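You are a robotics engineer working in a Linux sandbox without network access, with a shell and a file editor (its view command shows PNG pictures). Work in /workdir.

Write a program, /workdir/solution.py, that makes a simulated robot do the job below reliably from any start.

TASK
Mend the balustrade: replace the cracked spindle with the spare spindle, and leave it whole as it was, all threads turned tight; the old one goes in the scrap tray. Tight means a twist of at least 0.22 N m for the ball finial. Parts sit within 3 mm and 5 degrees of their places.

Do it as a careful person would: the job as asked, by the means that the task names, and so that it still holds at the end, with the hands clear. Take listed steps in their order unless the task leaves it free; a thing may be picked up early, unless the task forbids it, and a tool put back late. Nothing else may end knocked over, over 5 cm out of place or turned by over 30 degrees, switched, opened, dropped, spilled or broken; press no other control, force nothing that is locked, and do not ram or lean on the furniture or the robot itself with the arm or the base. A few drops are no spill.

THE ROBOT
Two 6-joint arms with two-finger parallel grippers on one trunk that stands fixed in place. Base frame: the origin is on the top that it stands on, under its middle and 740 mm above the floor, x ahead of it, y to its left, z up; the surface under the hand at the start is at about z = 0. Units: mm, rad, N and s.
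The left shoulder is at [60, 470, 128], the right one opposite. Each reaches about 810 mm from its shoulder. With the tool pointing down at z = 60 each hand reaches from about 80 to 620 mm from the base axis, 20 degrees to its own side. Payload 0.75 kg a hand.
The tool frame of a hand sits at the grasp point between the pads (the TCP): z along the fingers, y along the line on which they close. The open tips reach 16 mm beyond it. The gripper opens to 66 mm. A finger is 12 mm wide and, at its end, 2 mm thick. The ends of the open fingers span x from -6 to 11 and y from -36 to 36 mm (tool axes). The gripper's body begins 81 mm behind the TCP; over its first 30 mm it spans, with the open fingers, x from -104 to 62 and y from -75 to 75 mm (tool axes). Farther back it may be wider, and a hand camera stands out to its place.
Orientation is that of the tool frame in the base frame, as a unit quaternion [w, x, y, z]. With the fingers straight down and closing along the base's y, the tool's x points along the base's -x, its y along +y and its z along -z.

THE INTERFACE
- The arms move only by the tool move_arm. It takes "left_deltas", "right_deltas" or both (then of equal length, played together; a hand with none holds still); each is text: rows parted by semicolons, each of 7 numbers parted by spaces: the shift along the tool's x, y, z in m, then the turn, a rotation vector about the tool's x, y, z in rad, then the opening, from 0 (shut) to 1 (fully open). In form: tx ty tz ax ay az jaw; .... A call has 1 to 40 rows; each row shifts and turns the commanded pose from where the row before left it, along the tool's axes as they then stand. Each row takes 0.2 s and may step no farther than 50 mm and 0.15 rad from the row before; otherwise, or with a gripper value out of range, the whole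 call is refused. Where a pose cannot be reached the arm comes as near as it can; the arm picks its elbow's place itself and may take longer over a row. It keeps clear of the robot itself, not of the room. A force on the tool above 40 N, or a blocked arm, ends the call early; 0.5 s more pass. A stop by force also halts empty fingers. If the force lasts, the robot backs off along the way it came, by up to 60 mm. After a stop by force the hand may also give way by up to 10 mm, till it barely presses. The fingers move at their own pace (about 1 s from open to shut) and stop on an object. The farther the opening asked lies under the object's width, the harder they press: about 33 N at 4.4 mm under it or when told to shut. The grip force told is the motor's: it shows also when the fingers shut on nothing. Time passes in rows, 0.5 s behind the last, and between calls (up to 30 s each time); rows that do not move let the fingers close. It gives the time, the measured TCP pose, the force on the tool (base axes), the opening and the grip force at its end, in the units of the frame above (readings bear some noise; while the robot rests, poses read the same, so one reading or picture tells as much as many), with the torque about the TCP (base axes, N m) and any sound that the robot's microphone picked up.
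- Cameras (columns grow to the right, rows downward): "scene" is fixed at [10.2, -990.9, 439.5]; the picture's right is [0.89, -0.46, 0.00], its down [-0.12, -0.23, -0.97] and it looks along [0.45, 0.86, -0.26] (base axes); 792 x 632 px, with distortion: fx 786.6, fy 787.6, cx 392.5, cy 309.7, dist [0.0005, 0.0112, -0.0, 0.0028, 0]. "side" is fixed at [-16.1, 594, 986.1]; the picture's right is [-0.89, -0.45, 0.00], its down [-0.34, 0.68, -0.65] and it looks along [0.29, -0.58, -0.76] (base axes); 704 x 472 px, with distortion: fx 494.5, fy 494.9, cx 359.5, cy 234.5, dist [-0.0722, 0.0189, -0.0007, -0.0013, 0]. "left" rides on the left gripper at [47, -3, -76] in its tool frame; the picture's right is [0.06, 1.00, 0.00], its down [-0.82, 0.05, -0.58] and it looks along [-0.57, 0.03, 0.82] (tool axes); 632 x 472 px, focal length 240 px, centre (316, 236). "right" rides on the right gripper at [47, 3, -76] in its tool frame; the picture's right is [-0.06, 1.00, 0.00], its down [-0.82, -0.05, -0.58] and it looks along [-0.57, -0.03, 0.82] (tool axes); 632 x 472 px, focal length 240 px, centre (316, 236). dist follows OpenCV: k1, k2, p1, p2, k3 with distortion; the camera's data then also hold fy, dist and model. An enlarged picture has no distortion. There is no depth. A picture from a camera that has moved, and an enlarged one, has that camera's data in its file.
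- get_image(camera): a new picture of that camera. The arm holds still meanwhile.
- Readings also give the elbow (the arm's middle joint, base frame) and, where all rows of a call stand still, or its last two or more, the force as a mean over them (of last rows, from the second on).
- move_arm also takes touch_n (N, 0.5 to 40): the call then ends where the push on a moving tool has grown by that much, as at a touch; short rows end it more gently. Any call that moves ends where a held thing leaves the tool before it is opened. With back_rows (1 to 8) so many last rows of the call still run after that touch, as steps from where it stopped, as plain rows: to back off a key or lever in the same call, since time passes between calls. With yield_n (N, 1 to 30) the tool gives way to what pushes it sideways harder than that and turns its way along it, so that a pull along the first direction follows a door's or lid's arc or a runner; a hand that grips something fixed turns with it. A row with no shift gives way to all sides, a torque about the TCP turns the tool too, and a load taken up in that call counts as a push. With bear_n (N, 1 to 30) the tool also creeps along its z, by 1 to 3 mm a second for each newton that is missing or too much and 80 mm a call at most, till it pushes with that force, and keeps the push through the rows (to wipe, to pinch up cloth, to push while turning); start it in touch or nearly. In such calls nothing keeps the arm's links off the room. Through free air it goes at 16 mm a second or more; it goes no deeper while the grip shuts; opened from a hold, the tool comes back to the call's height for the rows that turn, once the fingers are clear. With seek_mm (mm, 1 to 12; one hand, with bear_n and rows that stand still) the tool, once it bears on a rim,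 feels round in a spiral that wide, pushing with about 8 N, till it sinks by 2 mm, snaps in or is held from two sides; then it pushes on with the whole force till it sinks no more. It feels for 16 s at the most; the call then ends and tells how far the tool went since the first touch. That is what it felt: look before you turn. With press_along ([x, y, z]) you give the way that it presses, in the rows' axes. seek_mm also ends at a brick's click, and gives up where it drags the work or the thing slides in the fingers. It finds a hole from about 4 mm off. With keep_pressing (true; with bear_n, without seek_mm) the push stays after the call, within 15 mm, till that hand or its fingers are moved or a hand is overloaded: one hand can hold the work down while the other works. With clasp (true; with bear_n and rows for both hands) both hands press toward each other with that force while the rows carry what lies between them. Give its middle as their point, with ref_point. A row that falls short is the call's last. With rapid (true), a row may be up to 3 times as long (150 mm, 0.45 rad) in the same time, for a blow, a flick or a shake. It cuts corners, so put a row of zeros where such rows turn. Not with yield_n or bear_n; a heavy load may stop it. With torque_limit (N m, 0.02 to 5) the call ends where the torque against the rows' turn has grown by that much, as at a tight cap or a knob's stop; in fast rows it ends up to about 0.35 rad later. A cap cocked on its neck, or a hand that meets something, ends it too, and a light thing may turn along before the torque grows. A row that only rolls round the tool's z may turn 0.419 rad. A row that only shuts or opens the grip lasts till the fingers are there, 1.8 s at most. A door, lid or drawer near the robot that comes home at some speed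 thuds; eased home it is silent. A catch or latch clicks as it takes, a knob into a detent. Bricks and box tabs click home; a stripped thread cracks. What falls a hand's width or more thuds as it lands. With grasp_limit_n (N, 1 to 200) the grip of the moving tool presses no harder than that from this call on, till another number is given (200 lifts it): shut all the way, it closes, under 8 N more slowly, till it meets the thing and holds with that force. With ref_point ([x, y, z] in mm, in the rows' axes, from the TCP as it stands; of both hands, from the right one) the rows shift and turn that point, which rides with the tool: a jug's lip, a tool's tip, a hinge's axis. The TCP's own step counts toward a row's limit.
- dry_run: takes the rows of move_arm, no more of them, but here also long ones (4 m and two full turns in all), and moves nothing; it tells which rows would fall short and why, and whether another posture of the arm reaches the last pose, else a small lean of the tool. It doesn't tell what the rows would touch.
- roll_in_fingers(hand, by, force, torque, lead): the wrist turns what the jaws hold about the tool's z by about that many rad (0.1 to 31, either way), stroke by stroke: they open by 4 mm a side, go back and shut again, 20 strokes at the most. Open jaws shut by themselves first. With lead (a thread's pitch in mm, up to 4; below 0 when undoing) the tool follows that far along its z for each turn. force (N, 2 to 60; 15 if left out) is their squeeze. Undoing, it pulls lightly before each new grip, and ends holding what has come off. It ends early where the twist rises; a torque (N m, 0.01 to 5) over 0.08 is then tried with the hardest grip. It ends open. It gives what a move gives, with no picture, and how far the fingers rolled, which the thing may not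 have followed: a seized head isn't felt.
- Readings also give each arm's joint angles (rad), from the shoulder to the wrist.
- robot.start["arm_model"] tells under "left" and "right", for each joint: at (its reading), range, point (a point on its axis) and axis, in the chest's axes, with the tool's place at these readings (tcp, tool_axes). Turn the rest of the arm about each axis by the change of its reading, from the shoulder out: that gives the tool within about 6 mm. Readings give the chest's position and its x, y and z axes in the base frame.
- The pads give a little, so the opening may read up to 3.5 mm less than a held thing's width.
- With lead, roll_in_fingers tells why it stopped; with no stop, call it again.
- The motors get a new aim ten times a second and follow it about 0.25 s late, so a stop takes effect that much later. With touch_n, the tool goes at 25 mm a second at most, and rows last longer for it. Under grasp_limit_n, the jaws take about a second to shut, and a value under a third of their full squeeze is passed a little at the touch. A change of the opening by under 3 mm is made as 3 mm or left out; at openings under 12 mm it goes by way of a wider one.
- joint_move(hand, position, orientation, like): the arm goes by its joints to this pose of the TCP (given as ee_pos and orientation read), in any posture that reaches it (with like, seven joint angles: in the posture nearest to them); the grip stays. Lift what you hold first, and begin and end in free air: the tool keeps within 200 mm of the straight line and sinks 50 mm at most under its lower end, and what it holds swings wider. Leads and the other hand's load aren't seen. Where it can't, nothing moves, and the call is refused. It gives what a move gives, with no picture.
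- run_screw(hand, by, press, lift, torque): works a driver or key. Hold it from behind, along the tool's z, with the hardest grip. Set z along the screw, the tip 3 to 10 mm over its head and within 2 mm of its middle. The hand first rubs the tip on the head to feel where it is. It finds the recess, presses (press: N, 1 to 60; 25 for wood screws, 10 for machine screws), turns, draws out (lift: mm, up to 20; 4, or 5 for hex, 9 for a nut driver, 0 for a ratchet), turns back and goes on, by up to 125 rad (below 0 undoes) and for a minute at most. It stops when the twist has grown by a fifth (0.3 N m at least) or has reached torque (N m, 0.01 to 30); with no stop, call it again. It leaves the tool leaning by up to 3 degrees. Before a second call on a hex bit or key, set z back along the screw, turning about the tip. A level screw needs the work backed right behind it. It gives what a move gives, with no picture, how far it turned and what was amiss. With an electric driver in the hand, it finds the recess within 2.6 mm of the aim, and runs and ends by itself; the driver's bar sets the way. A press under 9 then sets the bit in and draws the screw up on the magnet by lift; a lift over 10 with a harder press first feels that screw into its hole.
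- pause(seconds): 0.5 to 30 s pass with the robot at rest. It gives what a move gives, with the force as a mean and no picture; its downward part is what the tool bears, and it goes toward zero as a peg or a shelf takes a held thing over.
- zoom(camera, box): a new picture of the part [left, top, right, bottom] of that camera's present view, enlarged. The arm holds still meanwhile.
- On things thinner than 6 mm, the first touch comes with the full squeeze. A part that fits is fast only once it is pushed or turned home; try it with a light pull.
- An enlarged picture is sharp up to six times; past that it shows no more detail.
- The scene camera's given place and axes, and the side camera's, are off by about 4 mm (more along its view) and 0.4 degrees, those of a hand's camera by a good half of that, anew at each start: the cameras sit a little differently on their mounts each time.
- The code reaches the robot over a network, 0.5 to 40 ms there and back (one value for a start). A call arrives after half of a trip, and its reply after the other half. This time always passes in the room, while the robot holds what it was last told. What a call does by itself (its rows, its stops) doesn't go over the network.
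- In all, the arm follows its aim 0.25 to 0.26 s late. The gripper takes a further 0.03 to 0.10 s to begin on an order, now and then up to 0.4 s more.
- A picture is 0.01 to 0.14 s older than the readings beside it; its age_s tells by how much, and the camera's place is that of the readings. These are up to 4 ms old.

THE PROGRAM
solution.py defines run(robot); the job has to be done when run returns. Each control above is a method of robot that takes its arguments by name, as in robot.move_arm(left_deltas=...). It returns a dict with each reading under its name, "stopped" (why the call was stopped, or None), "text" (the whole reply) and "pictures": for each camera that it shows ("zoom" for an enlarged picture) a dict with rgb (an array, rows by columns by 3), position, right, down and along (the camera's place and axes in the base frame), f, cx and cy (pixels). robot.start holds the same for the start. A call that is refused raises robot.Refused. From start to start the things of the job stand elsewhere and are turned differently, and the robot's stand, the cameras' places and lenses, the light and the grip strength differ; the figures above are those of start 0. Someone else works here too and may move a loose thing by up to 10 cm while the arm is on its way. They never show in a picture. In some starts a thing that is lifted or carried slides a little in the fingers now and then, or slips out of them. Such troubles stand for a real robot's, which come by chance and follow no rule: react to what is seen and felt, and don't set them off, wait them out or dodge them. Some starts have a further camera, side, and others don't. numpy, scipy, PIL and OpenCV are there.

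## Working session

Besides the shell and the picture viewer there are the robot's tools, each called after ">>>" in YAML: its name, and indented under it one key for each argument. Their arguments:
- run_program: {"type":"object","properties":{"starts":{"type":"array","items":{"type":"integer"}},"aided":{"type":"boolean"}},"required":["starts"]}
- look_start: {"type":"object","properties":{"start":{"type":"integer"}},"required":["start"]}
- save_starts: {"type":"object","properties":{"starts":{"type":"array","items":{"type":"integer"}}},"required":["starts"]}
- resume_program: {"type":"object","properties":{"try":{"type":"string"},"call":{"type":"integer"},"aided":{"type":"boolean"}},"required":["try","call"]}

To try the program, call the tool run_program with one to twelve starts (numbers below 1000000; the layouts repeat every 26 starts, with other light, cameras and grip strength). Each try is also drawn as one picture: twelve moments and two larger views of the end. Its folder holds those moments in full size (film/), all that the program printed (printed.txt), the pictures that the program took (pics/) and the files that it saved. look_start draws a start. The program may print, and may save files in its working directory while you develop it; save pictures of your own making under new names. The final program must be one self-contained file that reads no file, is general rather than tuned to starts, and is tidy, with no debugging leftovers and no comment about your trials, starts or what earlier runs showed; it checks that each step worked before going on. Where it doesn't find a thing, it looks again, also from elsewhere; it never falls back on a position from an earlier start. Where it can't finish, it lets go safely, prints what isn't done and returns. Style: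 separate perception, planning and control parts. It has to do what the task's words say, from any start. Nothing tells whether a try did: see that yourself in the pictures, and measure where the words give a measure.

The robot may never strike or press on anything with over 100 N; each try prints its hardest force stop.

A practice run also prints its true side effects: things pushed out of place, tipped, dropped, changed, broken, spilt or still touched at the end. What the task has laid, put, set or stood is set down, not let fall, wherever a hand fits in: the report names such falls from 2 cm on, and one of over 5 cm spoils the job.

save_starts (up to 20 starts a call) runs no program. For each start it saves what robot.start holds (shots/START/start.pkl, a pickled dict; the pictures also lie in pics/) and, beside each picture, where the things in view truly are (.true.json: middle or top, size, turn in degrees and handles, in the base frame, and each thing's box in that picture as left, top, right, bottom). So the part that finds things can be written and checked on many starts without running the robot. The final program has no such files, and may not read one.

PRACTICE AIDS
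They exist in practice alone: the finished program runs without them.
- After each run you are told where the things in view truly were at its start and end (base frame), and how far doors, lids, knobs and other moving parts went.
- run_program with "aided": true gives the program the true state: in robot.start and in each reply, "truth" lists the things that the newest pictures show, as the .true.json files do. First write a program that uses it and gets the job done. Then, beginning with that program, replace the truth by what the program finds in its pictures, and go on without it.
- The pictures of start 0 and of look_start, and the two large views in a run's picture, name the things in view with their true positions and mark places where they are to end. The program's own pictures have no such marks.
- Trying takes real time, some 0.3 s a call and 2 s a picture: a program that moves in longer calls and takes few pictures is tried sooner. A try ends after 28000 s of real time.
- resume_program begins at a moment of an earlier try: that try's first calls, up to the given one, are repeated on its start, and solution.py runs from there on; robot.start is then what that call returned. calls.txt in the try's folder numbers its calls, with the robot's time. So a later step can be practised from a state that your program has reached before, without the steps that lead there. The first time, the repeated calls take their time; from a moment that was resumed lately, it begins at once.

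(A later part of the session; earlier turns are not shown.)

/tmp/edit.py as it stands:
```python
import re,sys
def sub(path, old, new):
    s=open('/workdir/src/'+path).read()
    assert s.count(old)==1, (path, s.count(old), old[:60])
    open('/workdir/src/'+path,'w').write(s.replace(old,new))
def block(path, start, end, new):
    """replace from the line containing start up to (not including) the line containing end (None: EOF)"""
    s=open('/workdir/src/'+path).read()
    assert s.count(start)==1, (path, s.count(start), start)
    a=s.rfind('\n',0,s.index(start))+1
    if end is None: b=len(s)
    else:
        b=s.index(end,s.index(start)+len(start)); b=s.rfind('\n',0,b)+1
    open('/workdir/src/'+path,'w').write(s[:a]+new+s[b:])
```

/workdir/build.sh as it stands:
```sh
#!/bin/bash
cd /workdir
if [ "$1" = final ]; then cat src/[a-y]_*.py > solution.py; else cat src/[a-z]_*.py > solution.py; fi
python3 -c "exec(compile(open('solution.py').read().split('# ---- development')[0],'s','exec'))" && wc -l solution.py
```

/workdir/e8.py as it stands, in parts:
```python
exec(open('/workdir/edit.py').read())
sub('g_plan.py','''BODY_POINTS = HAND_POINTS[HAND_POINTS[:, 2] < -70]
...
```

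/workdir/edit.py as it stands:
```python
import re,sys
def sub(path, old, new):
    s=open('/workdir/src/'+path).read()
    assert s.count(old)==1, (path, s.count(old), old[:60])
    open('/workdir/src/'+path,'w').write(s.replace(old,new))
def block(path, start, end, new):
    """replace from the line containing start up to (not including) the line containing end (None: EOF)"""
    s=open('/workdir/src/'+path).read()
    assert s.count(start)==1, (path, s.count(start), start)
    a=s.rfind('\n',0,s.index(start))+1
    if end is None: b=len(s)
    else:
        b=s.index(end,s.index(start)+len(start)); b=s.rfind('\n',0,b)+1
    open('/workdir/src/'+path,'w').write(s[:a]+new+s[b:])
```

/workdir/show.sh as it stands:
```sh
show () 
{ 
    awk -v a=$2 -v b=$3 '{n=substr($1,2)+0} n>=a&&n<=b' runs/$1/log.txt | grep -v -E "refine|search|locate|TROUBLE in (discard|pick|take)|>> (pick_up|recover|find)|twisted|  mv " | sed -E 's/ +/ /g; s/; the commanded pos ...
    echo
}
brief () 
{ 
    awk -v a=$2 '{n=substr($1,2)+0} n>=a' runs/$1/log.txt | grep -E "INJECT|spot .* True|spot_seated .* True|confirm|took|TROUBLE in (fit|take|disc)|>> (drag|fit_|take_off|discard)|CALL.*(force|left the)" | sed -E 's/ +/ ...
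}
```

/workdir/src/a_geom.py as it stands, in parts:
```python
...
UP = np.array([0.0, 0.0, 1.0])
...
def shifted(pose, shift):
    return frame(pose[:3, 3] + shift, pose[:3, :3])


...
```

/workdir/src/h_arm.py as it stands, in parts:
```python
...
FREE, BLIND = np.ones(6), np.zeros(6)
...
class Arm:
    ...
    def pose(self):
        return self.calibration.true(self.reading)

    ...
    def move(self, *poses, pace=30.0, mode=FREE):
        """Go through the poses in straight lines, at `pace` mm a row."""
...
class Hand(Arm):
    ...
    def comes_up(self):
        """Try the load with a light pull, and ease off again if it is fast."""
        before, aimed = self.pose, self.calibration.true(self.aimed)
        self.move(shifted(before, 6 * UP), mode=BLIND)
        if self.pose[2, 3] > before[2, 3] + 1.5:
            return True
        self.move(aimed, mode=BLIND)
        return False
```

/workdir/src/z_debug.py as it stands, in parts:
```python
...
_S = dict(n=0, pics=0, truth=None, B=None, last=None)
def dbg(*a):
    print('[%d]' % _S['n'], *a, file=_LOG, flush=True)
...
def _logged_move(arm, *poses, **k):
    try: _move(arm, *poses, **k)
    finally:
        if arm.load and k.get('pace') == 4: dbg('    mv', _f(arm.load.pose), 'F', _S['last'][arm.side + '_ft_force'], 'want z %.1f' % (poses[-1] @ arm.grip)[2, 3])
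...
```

View /workdir/runs/031_start7007/film.png

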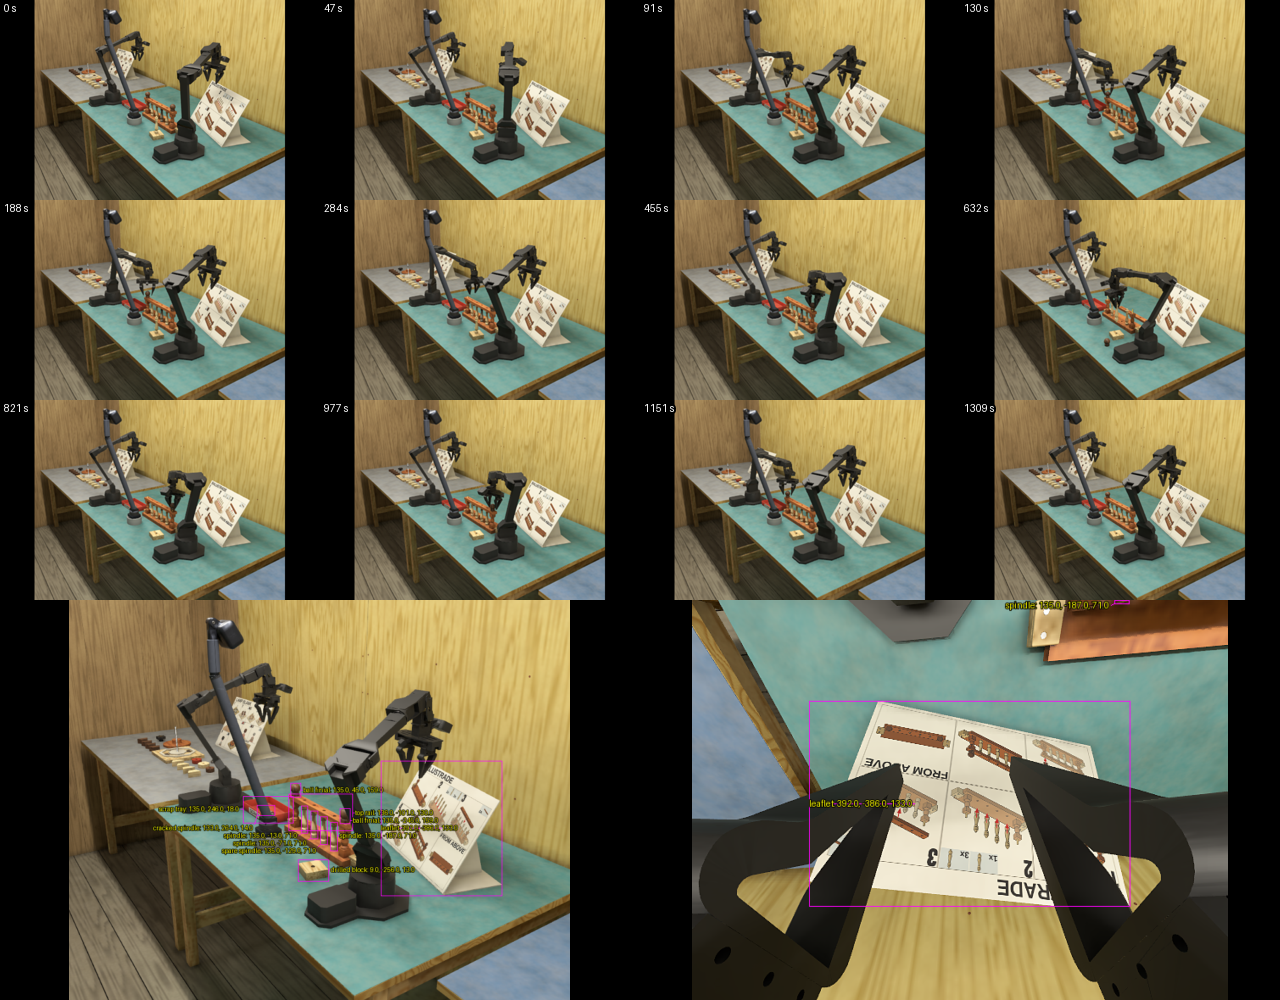

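```bash
cd /workdir && ./build.sh && sed -n 1,166p src/z_debug.py
```

```text
2261 solution.py


# ---- development only
import pickle, traceback, time as _time
np.set_printoptions(linewidth=220, suppress=True, precision=1)
_LOG = open('log.txt', 'w')
_S = dict(n=0, pics=0, truth=None, B=None, last=None)
def dbg(*a):
    print('[%d]' % _S['n'], *a, file=_LOG, flush=True)
_CPU = [(0, _time.process_time(), _time.time())]
def _f(P):
    return '%s rv%s' % (P[:3, 3], rotvec(P[:3, :3]) / DEG)
def _hp(P):
    return '%s face %.1f tilt %.1f' % (P[:3, 3], np.arctan2(-P[1, 0], -P[0, 0]) / DEG, np.arccos(min(1, -P[2, 2])) / DEG)
class _Proxy:
    def __init__(self, robot):
        self._r, self.start, self.Refused = robot, robot.start, robot.Refused
        if robot.start.get('truth'):
            _S['truth'] = robot.start['truth']
            t = [t for t in _S['truth'] if t['name'] == 'top rail']
            _S['B'] = np.array([*t[0]['centre'][:2], 0]) if t else None
    def __getattr__(self, name):
        def call(**k):
            gap = _time.process_time() - _CPU[-1][1]; gap > 5 and dbg('  CPU %.0f s, wall %.0f' % (gap, _time.time() - _CPU[-1][2]))
            r = getattr(self._r, name)(**k); _S['n'] += 1; _CPU.append((gap, _time.process_time(), _time.time()))
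            if r.get('truth'): _S['truth'] = r['truth']
            if 'time_s' in r: _S['last'] = r
            opts = {a: b for a, b in k.items() if 'deltas' not in a}
            lines = [l for l in r['text'].split('\n') if l and not l.startswith(('left', 'right', 'time_s', 'chest', 'truth', 'picture'))]
            if name not in ('move_arm', 'get_image', 'zoom') or r['stopped'] or set(opts) - {'grasp_limit_n', 'camera', 'box', 'torque_limit'} or 'sound' in r['text']:
                h = k.get('hand') or ('left' if 'left_deltas' in k else 'right')
                dbg('  CALL', name, opts, '|', ' '.join(lines)[:600], '| F', r.get(h + '_ft_force'), 'M', r.get(h + '_moment'), 'gap', r.get(h + '_finger_gap'), r.get(h + '_finger_force'))
            return r
        return call
def _truth(near=None, names=None):
    if _S['truth'] is None or _S['B'] is None: return ''
    T = [(np.array(t['centre']) - _S['B'], t) for t in _S['truth'] if 'centre' in t and (names is None or t['name'] in names)]
    if near is not None: T = sorted(T, key=lambda a: np.linalg.norm(a[0] - near))[:1]
    return '; '.join('%s %s yaw %s tilt %s' % (t['name'], c, t.get('yaw'), t.get('tilt')) for c, t in T)
def _wrap(owner, name, after):
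    fn = getattr(owner, name) if owner is not None else globals()[name]
    def w(*a, **k):
        n0 = _S['n']; out = fn(*a, **k); after(out, n0, *a, **k); return out
    if owner is None: globals()[name] = w
    else: setattr(owner, name, w)
def _overlay(view, camera, bodies, tag):
    im = view.rgb.clip(0, 255).astype('u1')[..., ::-1].copy(); im = cv2.resize(im, None, fx=2, fy=2, interpolation=cv2.INTER_CUBIC)
    try:
        o, l, p, a, w = expected_edges(view, camera, bodies); off, st = find_edges(view, p, a, w, 3)
        for q, f, s in zip(p, off, st):
            c = (0, 255, 0) if s > 0.3 and abs(f) < 1.2 else (0, 0, 255) if s > 0.3 else (255, 0, 255)
            cv2.circle(im, tuple(np.round((q * 2 + .5) * 8).astype(int)), 9, c, -1, cv2.LINE_AA, 3)
    except ValueError: pass
    cv2.imwrite('o%03d_%s.jpg' % (_S['n'], tag), im)
_SIGHTS = []
def _a_locate(out, n0, view, mount, tool, doubt, bodies):
    d = difference(out[0], tool)
    dbg('  locate', _hp(out[0]), 'corr', d[:3], d[3:] / DEG, 'n', out[2].matched, 'share %.2f' % out[2].share)
_wrap(None, 'locate_tool', _a_locate)
def _a_look(out, n0, job, hand, *a, **k):
    _overlay(out.view, out.camera, job.parts, 'look')
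    _SIGHTS.append((_S['n'], hand.side, out.view.rgb.astype('u1'), out.view.f, out.view.centre, out.camera, hand.mount, hand.gap, hand.table, _S['truth']))
_wrap(Scene, 'look', _a_look)
def _a_refine(out, n0, sights, body, others, *a, **k):
    d = difference(out[0], body.pose); c = np.vstack([s.hull() for s in body.shapes]); c = apply(out[0], (c.min(0) + c.max(0)) / 2)
    dbg('  refine', body.shapes[0].stuff, _f(out[0]), 'corr', d[:3], d[3:] / DEG, 'n', out[1].matched, 'share %.2f' % out[1].share, '| mid', c, _truth(c))
    _overlay(sights[0].view, sights[0].camera, [Body(body.shapes, out[0])] + [Body(o.shapes, o.pose, False) for o in others], 'fit_' + body.shapes[0].stuff)
_wrap(None, 'refine', _a_refine)
def _a_search(out, n0, sight, shapes, *a, **k):
    if out and out[0][0] > 0.15 and len(shapes) < 9: dbg('  search', shapes[0].stuff, ['%.2f %s %.0f' % (s, P[:3, 3], heading(P) / DEG) for s, P in out if s > 0.15])
_wrap(None, 'search', _a_search)
def _a_load(out, n0, scene, hand):
    p = hand.load; c = apply(p.pose, p.middle); d = difference(hand.grip, _S.get('grip', hand.grip))
    dbg('  load', p.name.split()[0], _f(p.pose), 'corr', d[:3], d[3:] / DEG, 'mid', c, _truth(c)); _S['grip'] = hand.grip
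_wrap(Scene, 'check_load', _a_load)
_wrap(None, 'rail_evidence', lambda out, n0, sight, pose, o: dbg('  evidence %.1f' % out, pose[:3, 3], _truth(names=['top rail'])))
_wrap(Scene, 'greyness', lambda out, n0, *a: dbg('  greyness %.2f' % out))
for _n in ('spot', 'spot_seated', 'confirm'):
    _wrap(Scene, _n, lambda out, n0, scene, sight, p, *a, _n=_n: dbg('  ' + _n, p.name, out, _f(p.pose), 'tilt %.0f mid' % (tilt(p.pose) / DEG), apply(p.pose, p.middle), _truth(apply(p.pose, p.middle))))
_wrap(Arm, 'twist', lambda out, n0, arm, *a, **k: a[0] < 0 and dbg('  twisted', a, _hp(arm.pose), _S['last'][arm.side + '_ft_force'], _S['last'][arm.side + '_moment']))
_wrap(Arm, 'set_jaws', lambda out, n0, arm, *a, **k: False and dbg('  jaws', a, k, 'gap', arm.gap, _hp(arm.pose)))
def _trace(cls, names):
    for name in names:
        def make(fn, name):
            def w(*a, **k):
                dbg('>>', name, *[getattr(x, 'side', getattr(x, 'name', '')) for x in a[1:2]])
                try: return fn(*a, **k)
                except Trouble as e: dbg('TROUBLE in', name, e); raise
            return w
        setattr(cls, name, make(getattr(cls, name), name))
for _c in (Worker, Job):
    _trace(_c, [n for n, v in vars(_c).items() if callable(v) and not n.startswith('_') and n not in ('nearest_hands', 'employ', 'travel', 'rest', 'look_from', 'rail_hand', 'steps', 'regrip')])
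_move = Arm.move
def _logged_move(arm, *poses, **k):
    try: _move(arm, *poses, **k)
    finally:
        if arm.load and k.get('pace') == 4: dbg('    mv', _f(arm.load.pose), 'F', _S['last'][arm.side + '_ft_force'], 'want z %.1f' % (poses[-1] @ arm.grip)[2, 3])
Arm.move = _logged_move
def _a_route(out, n0, room, hand, end):
    if not out: return dbg('  no route', _hp(end))
    way = [p for a, b in zip([hand.pose, *out], [*out, end]) for p in hand.line(a, b)]
    pts = np.array([apply(p, swept_points(hand.load, hand.grip)) for p in way]); a, b = room.clearances(pts)
    mid = slice(2, -2) if len(way) > 6 else slice(None)
    dbg('  route', hand.side, ' '.join(dict.fromkeys(str(P[:3, 3].round().astype(int)) for P in out)), '->', _hp(end), 'room %.0f %.0f' % (a[mid].min(), min(b[mid].min(), 99)))
    if min(a[mid].min(), b[mid].min()) < 8:
        im = np.zeros((*room.bare.shape, 3), 'u1'); im[room.bare] = (60, 90, 30); im[room.to_unknown == 0] = (0, 0, 160)
        for k in range(len(room.LEVELS)): im[room.to_parts[k] == 0] = (50 + 40 * k,) * 3
        for p, x, y in zip(pts, a, b):
            c = room.cells(p); im[c[:, 1], c[:, 0]] = (0, 255, 255) if min(x, y) < 8 else (255, 120, 0)
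        cv2.imwrite('m%03d.png' % _S['n'], cv2.resize(im[::-1], None, fx=2, fy=2, interpolation=0))
_wrap(None, 'plan_route', _a_route)
_wrap(Hand, 'comes_up', lambda out, n0, hand: out and dbg('  comes up'))
_wrap(Hand, 'take', lambda out, n0, hand, part, *a: _S.update(grip=hand.grip) or dbg('  took', part.name, 'gap', hand.gap, 'grip', _f(hand.grip), hand.roughness) if part.place[2] < 100 or part.name != 'finial' else 0)
import os, re
_m = re.search(r'start(\d+)', os.getcwd()); _START = int(_m[1]) if _m else -1
# starts 1000..1999: the hundreds give the injected drop, for practising recovery
_INJECT = {0: ('finial', 'take_off', 'risen'), 1: ('finial', 'take_off', 'half'), 2: ('finial', 'fit_finial', 'above'),
           3: ('spare', 'fit_spare', 'risen'), 4: ('spare', 'fit_spare', 'half'), 5: ('finial', 'fit_finial', 'beside'),
           6: ('rail', 'take_off', 'half'), 7: ('rail', 'fit_rail', 'near'), 8: ('cracked', 'discard', 'early'),
           9: ('finial', 'fit_finial', 'near')}.get(_START // 100 - 10)
def _drop(hand, when):
    if _INJECT and not _S.get('done') and hand.load and _INJECT == (hand.load.name.split()[0], _S.get('step'), when):
        _S['done'] = True; dbg('INJECT drop', _INJECT, _hp(hand.pose))
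        hand.robot.move_arm(**{hand.side + '_deltas': '; '.join(['0 0 0 0 0 0 0.8'] * 4)}); hand.set_jaws(0)
for _n in ('take_off', 'fit_finial', 'fit_spare', 'fit_rail', 'discard'):
    def _mk(fn, _n):
        def w(*a): _S['step'] = _n; return fn(*a)
        return w
    setattr(Job, _n, _mk(getattr(Job, _n), _n))
_wrap(Hand, 'rise', lambda out, n0, hand, h: _drop(hand, 'risen'))
_wrap(Worker, 'offer', lambda out, n0, job, hand, *a: _drop(hand, 'above'))
def _lean(out, n0, job, hand, *a):
    if _INJECT and not _S.get('done') and hand.load and _INJECT == (hand.load.name.split()[0], _S.get('step'), 'lean'):
        hand.move(shifted(out, -3 * UP), pace=4); tip = apply(hand.load.pose, -TENON * UP); side = 1 if _START % 2 else -1
        hand.move(frame(tip, rot([side * 21 * DEG, 0, 0])) @ frame(-tip) @ shifted(out, -1 * UP), pace=4); _S['done'] = True; dbg('INJECT lean')
        hand.set_jaws(40); hand.back_off(45); hand.set_jaws(0)
_wrap(Worker, 'offer', _lean)
_fit_finial = Job.fit_finial
def _beside(job, finial):
    global list_grasps, plan_parking
    if _INJECT and _INJECT[2] == 'beside' and not _S.get('done'):
        _S['done'] = True; lg, pp = list_grasps, plan_parking
        list_grasps = lambda hand, part: [p for p in lg(hand, part) if 0.4 < (p[:3, 2] @ rot_z(facing_of(p))[:, 0]) * (1 if _START % 2 else -1)]
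        hand = job.pick_up(finial, finial.home[:3, 3]); list_grasps = lg
        plan_parking = lambda room, hand, part, grip, near: upright(np.array([-60, finial.home[1, 3] * 0.6, 0]), grip, 0 if _START % 2 else np.pi)
        if not hand.reaches(plan_parking(0, 0, 0, hand.grip, 0)): dbg('INJECT out of reach')
        job.park(hand, finial.place); plan_parking = pp; finial.dropped = False; dbg('INJECT beside')
    return _fit_finial(job, finial)
Job.fit_finial = _beside
_travel = Worker.travel
def _t(job, hand, pose, *a):
    if _INJECT and not _S.get('done') and hand.load and _INJECT[:2] == (hand.load.name.split()[0], _S.get('step')) and _INJECT[2] in ('half', 'near', 'early'):
        route = plan_route(job.scene.room_without(hand.load), hand, pose)
        way = [p for a_, b in zip([hand.pose, *route], [*route, pose]) for p in hand.line(a_, b)]
        k = int(len(way) * {'half': 0.5, 'near': 0.8, 'early': 0.1}[_INJECT[2]])
        hand.move(*way[:k + 1], pace=22); _S['done'] = True; dbg('INJECT drop', _INJECT, _hp(hand.pose))
        hand.opening = hand.load.width + 14; hand.move(*way[k + 1:k + 6], pace=22); hand.set_jaws(0)
    return _travel(job, hand, pose, *a)
Worker.travel = _t
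_run = run
def run(robot):
    try: _run(_Proxy(robot))
    except Exception:
        dbg(traceback.format_exc()); print(traceback.format_exc()[-200:])
    dbg('CPU total %.0f most %.0f' % (sum(c[0] for c in _CPU), max(c[0] for c in _CPU))); dbg('END', _truth()); cv2.imwrite('end.jpg', robot.get_image(camera='scene')['pictures']['scene']['rgb'][..., ::-1])
    pickle.dump(_SIGHTS, open('sights.pkl', 'wb'))
```

>>> run_program:
  starts: [7007]
  aided: true

```text
start 7007: the program ran to its end; ended at 1236 s after 679 calls; force stops 0; side effects: none; picture: runs/032_start7007/film.png
truly, at the start (base frame, mm): spindle middle [135.0, -13.0, 71.0], turned -90.0 degrees; spindle middle [135.0, -71.0, 71.0], turned -90.0 degrees; spare spindle middle [9.0, -256.0, 75.0], turned -102.0 degrees; spindle middle [135.0, -187.0, 71.0], turned -90.0 degrees; top rail middle [135.0, -100.0, 130.0], turned -90.0 degrees; ball finial middle [135.0, 45.0, 159.0], turned -90.0 degrees; ball finial middle [135.0, -245.0, 159.0], turned -90.0 degrees; cracked spindle middle [135.0, -129.0, 71.0], turned -90.0 degrees; leaflet middle [392.0, -386.0, 133.0], turned -106.0 degrees; scrap tray middle [135.0, 245.0, 18.0], turned -90.0 degrees
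truly, at the end (base frame, mm): spindle middle [135.0, -13.0, 71.0], turned -90.0 degrees; spindle middle [135.0, -71.0, 71.0], turned -90.0 degrees; spare spindle middle [135.0, -129.0, 71.0], turned -114.0 degrees; spindle middle [135.0, -187.0, 71.0], turned -90.0 degrees; top rail middle [134.0, -101.0, 130.0], turned -90.0 degrees; ball finial middle [135.0, 45.0, 159.0], turned 88.0 degrees; ball finial middle [135.0, -245.0, 160.0], turned 64.0 degrees; cracked spindle middle [136.0, 265.0, 14.0], turned 177.0 degrees; leaflet middle [392.0, -386.0, 133.0], turned -106.0 degrees; scrap tray middle [135.0, 245.0, 18.0], turned -90.0 degrees; drilled block middle [9.0, -256.0, 13.0], turned -102.0 degrees
```

```bash
cd /workdir && python3 - <<'E'
def load(r):
    L=[l.split() for l in open(f'runs/{r}/calls.txt')]
    out=[];prev=0
    for l in L:
        t=float(l[1]); out.append((int(l[0]),t,t-prev,l[3],' '.join(l[4:]))); prev=t
    return out
for r in ('031_start7007','032_start7007'):
    a=load(r)
    print(r,[x for x in a if x[4]][:10])
    print(' '.join(f'{x[0]}@{x[1]:.0f}' for x in a if x[3]!='move_arm'))
E
grep -E ">> (take_off|tell|discard|fit_|finish|tighten|start_thread|run_down|park|lay)" runs/032_start7007/log.txt | tr '\n' ' '; ls runs/031_start7007/pics | head -8; ls runs/031_start7007/film
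```

```text
031_start7007 []
3@4 5@5 7@6 9@10 11@13 13@22 17@29 19@31 21@32 23@35 25@39 27@47 32@58 35@64 41@78 44@84 49@97 128@262 132@271 136@275 152@298 226@459 231@467 234@471 252@490 266@502 270@507 273@510 289@529 299@546 312@556 317@566 320@573 333@594 336@600 342@613 346@618 359@629 367@639 388@662 392@667 395@673 409@684 414@691 423@697 443@718 449@728 453@735 465@745 471@754 473@759 490@786 514@825 516@831 518@836 584@1025 589@1034 607@1059 613@1065 625@1074 628@1081 630@1086 702@1274 708@1285
032_start7007 []
3@4 5@5 7@6 9@10 11@13 13@22 17@29 19@31 21@32 23@35 25@39 27@47 32@57 35@63 41@78 44@84 49@96 125@258 129@269 132@272 149@295 225@459 228@467 231@470 245@486 259@498 263@502 266@506 283@526 295@545 308@555 314@566 316@571 329@593 332@598 337@611 341@616 354@627 361@636 381@658 384@662 387@668 401@680 407@687 416@693 437@715 443@726 447@731 459@741 463@747 466@753 538@950 543@959 560@984 565@990 577@1000 584@1013 586@1019 653@1202 659@1213 679@1236
[44] >> take_off finial [125] >> park left [140] >> take_off finial [225] >> park right [239] >> take_off rail [259] >> park right [277] >> tell_cracked [283] >> discard [314] >> lay left [332] >> fit_spare [381] >> fit_rail [437] >> fit_finial finial [463] >> start_thread right [479] >> run_down right [548] >> tighten right [555] >> fit_finial finial [584] >> start_thread left [599] >> run_down left [664] >> tighten left [676] >> finish 000_left.json
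000_left.png
000_right.json
000_right.png
000_scene.json
000_scene.png
000_side.json
000_side.png
00_0s.png
01_47s.png
02_91s.png
03_130s.png
04_188s.png
05_284s.png
06_455s.png
07_632s.png
08_821s.png
09_977s.png
10_1151s.png
11_1309s.png
```

```bash
cd /workdir && sed -n 468,522p runs/031_start7007/calls.txt | awk '{d=$2-p; p=$2; printf "%s:%s(%.1f) ", $1, substr($4,1,3), d}'; echo; echo; sed -n 460,484p runs/032_start7007/calls.txt | awk '{d=$2-p; p=$2; printf "%s:%s(%.1f) ", $1, substr($4,1,3), d}'; echo; ls runs/031_start7007/pics | grep png | tr '\n' ' '; cat mont.py; . ./show.sh; awk '{n=substr($1,2)+0} n>=459&&n<=482' runs/032_start7007/log.txt | grep -v -E "refine|search|locate" | sed -E 's/ +/ /g' | cut -c1-200
```

```text
468:mov(752.6) 469:mov(0.9) 470:mov(0.7) 471:get(0.0) 472:mov(4.7) 473:get(0.0) 474:mov(0.8) 475:mov(1.0) 476:mov(0.7) 477:mov(0.7) 478:mov(0.7) 479:mov(0.7) 480:mov(0.8) 481:mov(0.7) 482:mov(1.1) 483:mov(5.5) 484:mov(1.1) 485:mov(1.3) 486:mov(1.5) 487:mov(1.6) 488:mov(1.3) 489:mov(7.4) 490:get(0.0) 491:mov(1.4) 492:mov(0.7) 493:mov(0.7) 494:mov(0.8) 495:mov(0.8) 496:mov(5.5) 497:mov(0.7) 498:mov(0.8) 499:mov(1.5) 500:mov(3.3) 501:mov(0.7) 502:mov(0.7) 503:mov(2.0) 504:mov(8.5) 505:mov(1.1) 506:mov(0.8) 507:mov(1.5) 508:mov(3.3) 509:mov(0.7) 510:mov(0.7) 511:mov(1.0) 512:mov(0.9) 513:mov(0.9) 514:get(0.0) 515:mov(6.0) 516:get(0.0) 517:mov(4.8) 518:get(0.0) 519:mov(1.2) 520:mov(0.9) 521:mov(0.8) 522:mov(0.7) 

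460:mov(743.6) 461:mov(2.9) 462:mov(0.8) 463:get(0.0) 464:mov(4.8) 465:mov(0.7) 466:get(0.0) 467:mov(1.2) 468:mov(0.9) 469:mov(0.7) 470:mov(0.8) 471:mov(0.7) 472:mov(0.7) 473:mov(0.7) 474:mov(0.7) 475:mov(1.2) 476:mov(5.1) 477:mov(1.1) 478:mov(0.7) 479:mov(0.7) 480:mov(2.0) 481:mov(8.5) 482:mov(1.1) 483:mov(0.8) 484:mov(2.7) 
000_left.png 000_right.png 000_scene.png 000_side.png 003_left.png 006_left.png 008_left.png 010_left.png 013_left.png 016_left.png 021_right.png 023_right.png 025_right.png 028_right.png 030_right.png 033_right.png 039_right.png 043_right.png 051_left.png 055_left.png 062_left.png 156_left.png 161_left.png 165_left.png 182_right.png 264_right.png 269_right.png 272_right.png 291_right.png 305_right.png 310_right.png 313_right.png 329_right.png 340_left.png 353_left.png 359_left.png 362_left.png 375_left.png 379_left.png 385_right.png 389_right.png 402_right.png 411_right.png 432_right.png 437_right.png 440_right.png 454_right.png 459_right.png 468_right.png 489_right.png 495_right.png 499_right.png 512_right.png 518_right.png 520_right.png 538_right.png 563_right.png 565_right.png 567_right.png 636_right.png 642_right.png 660_left.png 666_left.png 678_left.png 681_left.png 684_left.png 758_left.png 765_left.png import sys
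from PIL import Image, ImageDraw
def mont(files,out,cols=3,w=632,h=472):
    rows=(len(files)+cols-1)//cols
    im=Image.new('RGB',(w*cols,h*rows))
    for i,f in enumerate(files):
        p=Image.open(f).convert('RGB'); p.thumbnail((w,h),Image.LANCZOS); ImageDraw.Draw(p).text((3,3),f.split('/')[-1],fill=(255,255,0)); im.paste(p,((i%cols)*w,(i//cols)*h))
    im.save(out)
if __name__=='__main__':
    cols=int(sys.argv[2]); w=int(sys.argv[3])
    mont(sys.argv[4:],sys.argv[1],cols,w,int(w*472/632))
[459] load finial [-228. -96.8 27.7] rv[ 0. -0. -0.] corr [-0.8 -0.1 -2.5] [ 0. 0. -0.] mid [-228.1 -96.8 49.3] ball finial [-227. -98. 48.] yaw -15.0 tilt 2
[459] route right [-228 -97 172] [ 0 -145 191] -> [ -0.1 -145.4 190.7] face 90.0 tilt 0.4 room 45 35
[463] load finial [ 0.6 -144.3 167.2] rv[ 0.1 0.5 -29.1] corr [-0.3 0.2 0.2] [ 0. 0. -0.] mid [ 0.8 -144.4 188.8] ball finial [ 1. -145. 188.] yaw -44.0 tilt 1
[463] >> start_thread right
[463] >> offer right
[466] load finial [ 1. -145.5 160.6] rv[ 0.1 -0. 84.9] corr [ 0.6 -0.2 -0.4] [ 0. -0. -0.] mid [ 1. -145.5 182.3] ball finial [ 0. -146. 181.] yaw 70.0 tilt 2
[467] mv [ -0.2 -144.4 157.7] rv[ 0.3 -0.2 84.4] F [0.0, 0.3, 0.3] want z 155.5
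[468] mv [ -0.4 -145.5 151.8] rv[ 0.1 0.1 84.4] F [0.5, 0.8, 0.8] want z 151.5
[469] mv [ -0.4 -144.8 150.1] rv[ 0.1 0.1 84.4] F [0.3, -1.1, 4.5] want z 149.5
[470] mv [ -0.5 -144.2 149.2] rv[-0. -0.4 84.5] F [-1.0, -1.4, 9.9] want z 148.0
[471] mv [ 1.1 -144.6 145.9] rv[-0.2 -0.3 84.3] F [0.8, 4.4, 2.5] want z 146.0
[472] mv [ 1.1 -144.4 145.7] rv[ 0. -0.1 84.3] F [1.5, 1.7, 9.8] want z 144.0
[473] mv [ 1. -144.4 145.7] rv[ 0.2 -0.4 84.4] F [2.3, 3.9, 9.6] want z 142.0
[474] mv [ 1.1 -144.3 145.7] rv[ 0.3 -0.4 84.5] F [1.6, 1.5, 12.5] want z 140.0
[476] twisted (-4.6, -0.9151409227783982, 0.2) [ -0.4 -143.8 165.6] face -59.1 tilt 0.6 [4.4, 6.9, 3.8] [-0.06, -0.07, 0.06]
[479] >> run_down right
```

```bash
cd /workdir && cat > solution.py <<'E'
def run(robot):
    print(robot.start['text'][:1500])
    print(robot.start.get('stopped'))
E
```

```text
(no output)
```

>>> resume_program:
  try: "031_start7007"
  call: 485

```text
start 7007: the program ran to its end; ended at 774 s after 0 calls; force stops 1, the hardest at 40 N; side effects: gallery ball1 is still touched; picture: runs/033_start7007/film.png
truly, at the start (base frame, mm): spindle middle [135.0, -13.0, 71.0], turned -90.0 degrees; spindle middle [135.0, -71.0, 71.0], turned -90.0 degrees; spare spindle middle [9.0, -256.0, 75.0], turned -102.0 degrees; spindle middle [135.0, -187.0, 71.0], turned -90.0 degrees; top rail middle [135.0, -100.0, 130.0], turned -90.0 degrees; ball finial middle [135.0, 45.0, 159.0], turned -90.0 degrees; ball finial middle [135.0, -245.0, 159.0], turned -90.0 degrees; cracked spindle middle [135.0, -129.0, 71.0], turned -90.0 degrees; leaflet middle [392.0, -386.0, 133.0], turned -106.0 degrees; scrap tray middle [135.0, 245.0, 18.0], turned -90.0 degrees
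truly, at the end (base frame, mm): spindle middle [135.0, -13.0, 71.0], turned -90.0 degrees; spindle middle [135.0, -71.0, 71.0], turned -90.0 degrees; spare spindle middle [135.0, -129.0, 71.0], turned -114.0 degrees; spindle middle [135.0, -187.0, 71.0], turned -90.0 degrees; top rail middle [136.0, -101.0, 130.0], turned -90.0 degrees; ball finial middle [279.0, 201.0, 22.0], turned -13.0 degrees; ball finial middle [135.0, -245.0, 166.0], turned -123.0 degrees; cracked spindle middle [133.0, 264.0, 14.0], turned 177.0 degrees; drilled block middle [9.0, -256.0, 13.0], turned -102.0 degrees; leaflet middle [392.0, -386.0, 133.0], turned -106.0 degrees; scrap tray middle [135.0, 246.0, 18.0], turned -90.0 degrees
time_s: 774.0
left_ee_pos: [242.6, 423.3, 331.7]
left_orientation: [0.007, 0.0, 1.0, 0.013]
left_ft_force: [-0.4, 0.1, 0.0]
left_moment: [0.0, 0.0, -0.02]
left_finger_gap: 65.9
left_finger_force: 0.1
left_joint angles: [0.281, -0.499, 0.0, 1.689, -0.031, 1.946, 0.269]
left_elbow: [-28.0, 494.9, 419.8]
right_ee_pos: [135.7, -244.2, 168.2]
right_orientation: [0.012, 0.509, 0.861, -0.004]
right_ft_force: [0.0, -0.9, 0.5]
right_moment: [0.02, 0.1, -0.01]
right_finger_gap: 30.4
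right_finger_force: 29.7
right_joint angles: [1.264, -0.37, 0.0, 2.145, -0.019, 1.377, 2.335]
right_elbow: [44.0, -520.1, 429.0]
right joints allow a turn about the tool's z of: [0.698, -5.236]
chest position: [-0.1, 0.1, 128.2]
chest axes: [[1.0, 0.0, 0.0], [0.0, 1.0, 0.0], [0.0, 0.0, 1.0]]
stops so far: 1, the hardest at 40 N
stopped in row 1 (right hand): the force on the tool passed its limit at 40 N (the readings are from after the stop); the commanded pose is now the measured one
stopped in row 1 (right hand): the force on the tool passed its limit at 40 N (the readings are from after the stop); the commanded pose is now the measured one
```

```bash
cd /workdir && ./build.sh final; ls runs | tail -2
```

```text
2095 solution.py
032_start7007
033_start7007
```

```bash
cd /workdir && cat > solution.py <<'E'
def run(robot):
    r = robot.start
    print(r['right_ee_pos'], r['right_ft_force'], r['right_finger_gap'])
    for k in range(9):
        r = robot.move_arm(right_deltas='0 0 -0.0015 0 0 0 0')
        print(1.5 * (k + 1), r['right_ee_pos'], r['right_ft_force'], r['right_finger_gap'], r['stopped'])
        if r['stopped']: break
E
```

```text
(no output)
```

>>> resume_program:
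  try: "031_start7007"
  call: 484

```text
start 7007: the program ran to its end; ended at 779 s after 9 calls; force stops 0; side effects: gallery ball1 is still touched; picture: runs/034_start7007/film.png
truly, at the start (base frame, mm): spindle middle [135.0, -13.0, 71.0], turned -90.0 degrees; spindle middle [135.0, -71.0, 71.0], turned -90.0 degrees; spare spindle middle [9.0, -256.0, 75.0], turned -102.0 degrees; spindle middle [135.0, -187.0, 71.0], turned -90.0 degrees; top rail middle [135.0, -100.0, 130.0], turned -90.0 degrees; ball finial middle [135.0, 45.0, 159.0], turned -90.0 degrees; ball finial middle [135.0, -245.0, 159.0], turned -90.0 degrees; cracked spindle middle [135.0, -129.0, 71.0], turned -90.0 degrees; leaflet middle [392.0, -386.0, 133.0], turned -106.0 degrees; scrap tray middle [135.0, 245.0, 18.0], turned -90.0 degrees
truly, at the end (base frame, mm): spindle middle [135.0, -13.0, 71.0], turned -90.0 degrees; spindle middle [135.0, -71.0, 71.0], turned -90.0 degrees; spare spindle middle [135.0, -129.0, 71.0], turned -114.0 degrees; spindle middle [135.0, -187.0, 71.0], turned -90.0 degrees; top rail middle [136.0, -101.0, 130.0], turned -90.0 degrees; ball finial middle [279.0, 201.0, 22.0], turned -13.0 degrees; ball finial middle [135.0, -245.0, 166.0], turned -128.0 degrees; cracked spindle middle [133.0, 264.0, 14.0], turned 177.0 degrees; drilled block middle [9.0, -256.0, 13.0], turned -102.0 degrees; leaflet middle [392.0, -386.0, 133.0], turned -106.0 degrees; scrap tray middle [135.0, 246.0, 18.0], turned -90.0 degrees
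[135.7, -243.4, 168.5] [-1.6, 1.6, 9.9] 31.0
1.5 [135.8, -243.5, 168.3] [-1.6, 1.4, 7.9] 30.7 None
3.0 [135.9, -243.7, 168.0] [2.3, 3.7, 3.1] 30.7 None
4.5 [135.8, -244.1, 167.9] [-0.9, 3.7, 1.1] 30.4 None
6.0 [135.9, -244.2, 167.7] [0.1, 3.3, 0.1] 30.7 None
7.5 [135.9, -244.4, 167.2] [-0.2, 5.1, -5.9] 30.4 None
9.0 [135.9, -244.5, 167.0] [6.1, 15.4, -17.6] 30.4 None
10.5 [136.2, -244.8, 166.7] [2.2, 8.0, -12.9] 30.1 None
12.0 [136.4, -245.1, 166.6] [1.6, 8.1, -17.6] 30.1 None
13.5 [136.3, -245.2, 166.5] [4.6, 10.6, -21.0] 30.4 None
```

```bash
cd /workdir && ./build.sh final; ls runs | tail -2
```

```text
2095 solution.py
033_start7007
034_start7007
```

```bash
cd /workdir && cp -r src bak/src_v3 && python3 - <<'E'
exec(open('/workdir/edit.py').read())
sub('h_arm.py','''        self.move(shifted(before, 6 * UP), mode=BLIND)
        if self.pose[2, 3] > before[2, 3] + 1.5:
            return True
        self.move(aimed, mode=BLIND)
''','''        for height in (2, 4, 6):
            self.move(shifted(before, height * UP), pace=1.5, mode=BLIND)
            if self.pose[2, 3] > before[2, 3] + 1.5:
                return True
        self.move(aimed, pace=3, mode=BLIND)
''')
sub('z_debug.py','''        if arm.load and k.get('pace') == 4:''','''        if k.get('pace') == 1.5: dbg('  pull', arm.side, _S.get('step'), 'z0 %.1f want %.1f got %.1f' % (_z0, poses[-1][2, 3], arm.pose[2, 3]), 'F0 %.1f F' % _f0, _S['last'][arm.side + '_ft_force'])
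        if arm.load and k.get('pace') == 4:''')
sub('z_debug.py','''def _logged_move(arm, *poses, **k):
''','''def _logged_move(arm, *poses, **k):
    _z0, _f0 = arm.pose[2, 3], arm.push
''')
E
./build.sh
```

```text
2264 solution.py
```

>>> run_program:
  starts: [7007,7010,7001,7002,7003,7105]
  aided: true

```text
start 7007: the program ran to its end; ended at 1319 s after 731 calls; force stops 0; side effects: none; picture: runs/035_start7007/film.png
truly, at the start (base frame, mm): spindle middle [135.0, -13.0, 71.0], turned -90.0 degrees; spindle middle [135.0, -71.0, 71.0], turned -90.0 degrees; spare spindle middle [9.0, -256.0, 75.0], turned -102.0 degrees; spindle middle [135.0, -187.0, 71.0], turned -90.0 degrees; top rail middle [135.0, -100.0, 130.0], turned -90.0 degrees; ball finial middle [135.0, 45.0, 159.0], turned -90.0 degrees; ball finial middle [135.0, -245.0, 159.0], turned -90.0 degrees; cracked spindle middle [135.0, -129.0, 71.0], turned -90.0 degrees; leaflet middle [392.0, -386.0, 133.0], turned -106.0 degrees; scrap tray middle [135.0, 245.0, 18.0], turned -90.0 degrees
truly, at the end (base frame, mm): spindle middle [135.0, -13.0, 71.0], turned -90.0 degrees; spindle middle [135.0, -71.0, 71.0], turned -90.0 degrees; spare spindle middle [135.0, -129.0, 71.0], turned -115.0 degrees; spindle middle [135.0, -187.0, 71.0], turned -90.0 degrees; top rail middle [135.0, -100.0, 130.0], turned -90.0 degrees; ball finial middle [135.0, 45.0, 159.0], turned 78.0 degrees; ball finial middle [135.0, -245.0, 160.0], turned -57.0 degrees; cracked spindle middle [133.0, 265.0, 14.0], turned 177.0 degrees; leaflet middle [392.0, -386.0, 133.0], turned -106.0 degrees; scrap tray middle [135.0, 246.0, 18.0], turned -90.0 degrees; drilled block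 middle [9.0, -256.0, 13.0], turned -102.0 degrees

start 7010: the program ran to its end; ended at 1315 s after 701 calls; force stops 0; side effects: none; picture: runs/035_start7010/film.png
truly, at the start (base frame, mm): spindle middle [135.0, -13.0, 71.0], turned -90.0 degrees; spindle middle [135.0, -71.0, 71.0], turned -90.0 degrees; spare spindle middle [-4.0, -308.0, 75.0], turned -98.0 degrees; spindle middle [135.0, -187.0, 71.0], turned -90.0 degrees; top rail middle [135.0, -100.0, 130.0], turned -90.0 degrees; ball finial middle [135.0, 45.0, 159.0], turned -90.0 degrees; ball finial middle [135.0, -245.0, 159.0], turned -90.0 degrees; cracked spindle middle [135.0, -129.0, 71.0], turned -90.0 degrees; gallery scrap top [135.0, 245.0, 4.0], turned -90.0 degrees; leaflet middle [405.0, -336.0, 133.0], turned -89.0 degrees; scrap tray middle [135.0, 245.0, 18.0], turned -90.0 degrees; drilled block middle [-4.0, -308.0, 13.0], turned -98.0 degrees
truly, at the end (base frame, mm): spindle middle [135.0, -13.0, 71.0], turned -90.0 degrees; spindle middle [135.0, -71.0, 71.0], turned -90.0 degrees; spare spindle middle [135.0, -129.0, 71.0], turned -122.0 degrees; spindle middle [135.0, -187.0, 71.0], turned -90.0 degrees; top rail middle [135.0, -101.0, 130.0], turned -90.0 degrees; ball finial middle [135.0, 45.0, 159.0], turned -149.0 degrees; ball finial middle [135.0, -245.0, 160.0], turned 111.0 degrees; cracked spindle middle [135.0, 262.0, 14.0], turned 177.0 degrees; gallery scrap top [135.0, 245.0, 4.0], turned -90.0 degrees; leaflet middle [405.0, -336.0, 133.0], turned -89.0 degrees; scrap tray middle [135.0, 245.0, 18.0], turned -90.0 degrees; drilled block middle [-4.0, -308.0, 13.0], turned -98.0 degrees

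start 7001: the program ran to its end; ended at 1285 s after 718 calls; force stops 0; side effects: none; picture: runs/035_start7001/film.png
truly, at the start (base frame, mm): spindle middle [285.0, -13.0, 71.0], turned -90.0 degrees; spindle middle [285.0, -71.0, 71.0], turned -90.0 degrees; spare spindle middle [285.0, -386.0, 75.0], turned -116.0 degrees; spindle middle [285.0, -187.0, 71.0], turned -90.0 degrees; top rail middle [285.0, -100.0, 130.0], turned -90.0 degrees; ball finial middle [285.0, 45.0, 159.0], turned -90.0 degrees; ball finial middle [285.0, -245.0, 159.0], turned -90.0 degrees; cracked spindle middle [285.0, -129.0, 71.0], turned -90.0 degrees; gallery scrap top [285.0, 245.0, 4.0], turned -90.0 degrees; drilled block middle [285.0, -386.0, 13.0], turned -116.0 degrees; leaflet middle [531.0, -394.0, 133.0], turned -83.0 degrees; scrap tray middle [285.0, 245.0, 18.0], turned -90.0 degrees
truly, at the end (base frame, mm): spindle middle [285.0, -13.0, 71.0], turned -90.0 degrees; spindle middle [285.0, -71.0, 71.0], turned -90.0 degrees; spare spindle middle [285.0, -129.0, 71.0], turned -46.0 degrees; spindle middle [285.0, -187.0, 71.0], turned -90.0 degrees; top rail middle [286.0, -99.0, 130.0], turned -90.0 degrees; ball finial middle [285.0, 45.0, 159.0], turned 90.0 degrees; ball finial middle [285.0, -245.0, 159.0], turned -176.0 degrees; cracked spindle middle [284.0, 250.0, 14.0], turned -3.0 degrees; gallery scrap top [285.0, 245.0, 4.0], turned -90.0 degrees; drilled block middle [285.0, -386.0, 13.0], turned -116.0 degrees; scrap tray middle [285.0, 245.0, 18.0], turned -90.0 degrees; leaflet middle [531.0, -394.0, 133.0], turned -83.0 degrees

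start 7002: the program ran to its end; ended at 1339 s after 750 calls; force stops 0; side effects: none; picture: runs/035_start7002/film.png
truly, at the start (base frame, mm): spindle middle [235.0, -13.0, 71.0], turned -90.0 degrees; spindle middle [235.0, -71.0, 71.0], turned -90.0 degrees; spare spindle middle [309.0, -367.0, 75.0], turned -96.0 degrees; spindle middle [235.0, -187.0, 71.0], turned -90.0 degrees; top rail middle [235.0, -100.0, 130.0], turned -90.0 degrees; ball finial middle [235.0, 45.0, 159.0], turned -90.0 degrees; ball finial middle [235.0, -245.0, 159.0], turned -90.0 degrees; cracked spindle middle [235.0, -129.0, 71.0], turned -90.0 degrees; gallery scrap top [235.0, 245.0, 4.0], turned -90.0 degrees; drilled block middle [309.0, -367.0, 13.0], turned -96.0 degrees; leaflet middle [481.0, -431.0, 133.0], turned -90.0 degrees; scrap tray middle [235.0, 245.0, 18.0], turned -90.0 degrees
truly, at the end (base frame, mm): spindle middle [235.0, -13.0, 71.0], turned -90.0 degrees; spindle middle [235.0, -71.0, 71.0], turned -90.0 degrees; spare spindle middle [235.0, -129.0, 71.0], turned -28.0 degrees; spindle middle [235.0, -187.0, 71.0], turned -90.0 degrees; top rail middle [235.0, -101.0, 130.0], turned -90.0 degrees; ball finial middle [235.0, 45.0, 159.0], turned 85.0 degrees; ball finial middle [235.0, -245.0, 159.0], turned 115.0 degrees; cracked spindle middle [239.0, 250.0, 14.0], turned -3.0 degrees; gallery scrap top [240.0, 245.0, 4.0], turned -91.0 degrees; drilled block middle [309.0, -367.0, 13.0], turned -96.0 degrees; leaflet middle [481.0, -431.0, 133.0], turned -90.0 degrees; scrap tray middle [240.0, 245.0, 18.0], turned -91.0 degrees

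start 7003: the program ran to its end; ended at 1282 s after 707 calls; force stops 0; side effects: none; picture: runs/035_start7003/film.png
truly, at the start (base frame, mm): spindle middle [285.0, 37.0, 71.0], turned -90.0 degrees; spindle middle [285.0, -21.0, 71.0], turned -90.0 degrees; spare spindle middle [339.0, -344.0, 75.0], turned -87.0 degrees; spindle middle [285.0, -137.0, 71.0], turned -90.0 degrees; top rail middle [285.0, -50.0, 130.0], turned -90.0 degrees; ball finial middle [285.0, 95.0, 159.0], turned -90.0 degrees; ball finial middle [285.0, -195.0, 159.0], turned -90.0 degrees; cracked spindle middle [285.0, -79.0, 71.0], turned -90.0 degrees; gallery scrap top [285.0, 295.0, 4.0], turned -90.0 degrees; drilled block middle [339.0, -344.0, 13.0], turned -87.0 degrees; scrap tray middle [285.0, 295.0, 18.0], turned -90.0 degrees
truly, at the end (base frame, mm): spindle middle [285.0, 37.0, 71.0], turned -90.0 degrees; spindle middle [285.0, -21.0, 71.0], turned -90.0 degrees; spare spindle middle [285.0, -79.0, 71.0], turned -20.0 degrees; spindle middle [285.0, -137.0, 71.0], turned -90.0 degrees; top rail middle [285.0, -50.0, 130.0], turned -90.0 degrees; ball finial middle [285.0, 95.0, 160.0], turned 96.0 degrees; ball finial middle [285.0, -195.0, 160.0], turned 112.0 degrees; cracked spindle middle [283.0, 299.0, 14.0], turned -3.0 degrees; gallery scrap top [285.0, 295.0, 4.0], turned -90.0 degrees; drilled block middle [339.0, -344.0, 13.0], turned -87.0 degrees; scrap tray middle [285.0, 295.0, 18.0], turned -90.0 degrees

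start 7105: the program ran to its end; ended at 1311 s after 740 calls; force stops 0; side effects: none; picture: runs/035_start7105/film.png
truly, at the start (base frame, mm): spindle middle [285.0, -13.0, 71.0], turned -90.0 degrees; spindle middle [285.0, -71.0, 71.0], turned -90.0 degrees; spare spindle middle [285.0, -386.0, 75.0], turned -116.0 degrees; spindle middle [285.0, -187.0, 71.0], turned -90.0 degrees; top rail middle [285.0, -100.0, 130.0], turned -90.0 degrees; ball finial middle [285.0, 45.0, 159.0], turned -90.0 degrees; ball finial middle [285.0, -245.0, 159.0], turned -90.0 degrees; cracked spindle middle [285.0, -129.0, 71.0], turned -90.0 degrees; gallery scrap top [285.0, 245.0, 4.0], turned -90.0 degrees; drilled block middle [285.0, -386.0, 13.0], turned -116.0 degrees; scrap tray middle [285.0, 245.0, 18.0], turned -90.0 degrees; leaflet middle [531.0, -394.0, 133.0], turned -83.0 degrees
truly, at the end (base frame, mm): spindle middle [285.0, -13.0, 71.0], turned -90.0 degrees; spindle middle [285.0, -71.0, 71.0], turned -90.0 degrees; spare spindle middle [285.0, -129.0, 71.0], turned -47.0 degrees; spindle middle [285.0, -187.0, 71.0], turned -90.0 degrees; top rail middle [284.0, -100.0, 130.0], turned -90.0 degrees; ball finial middle [285.0, 45.0, 159.0], turned 96.0 degrees; ball finial middle [285.0, -245.0, 159.0], turned 172.0 degrees; cracked spindle middle [284.0, 251.0, 14.0], turned -3.0 degrees; gallery scrap top [285.0, 245.0, 4.0], turned -90.0 degrees; drilled block middle [285.0, -387.0, 13.0], turned -116.0 degrees; scrap tray middle [285.0, 245.0, 18.0], turned -90.0 degrees; leaflet middle [531.0, -394.0, 133.0], turned -83.0 degrees
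```

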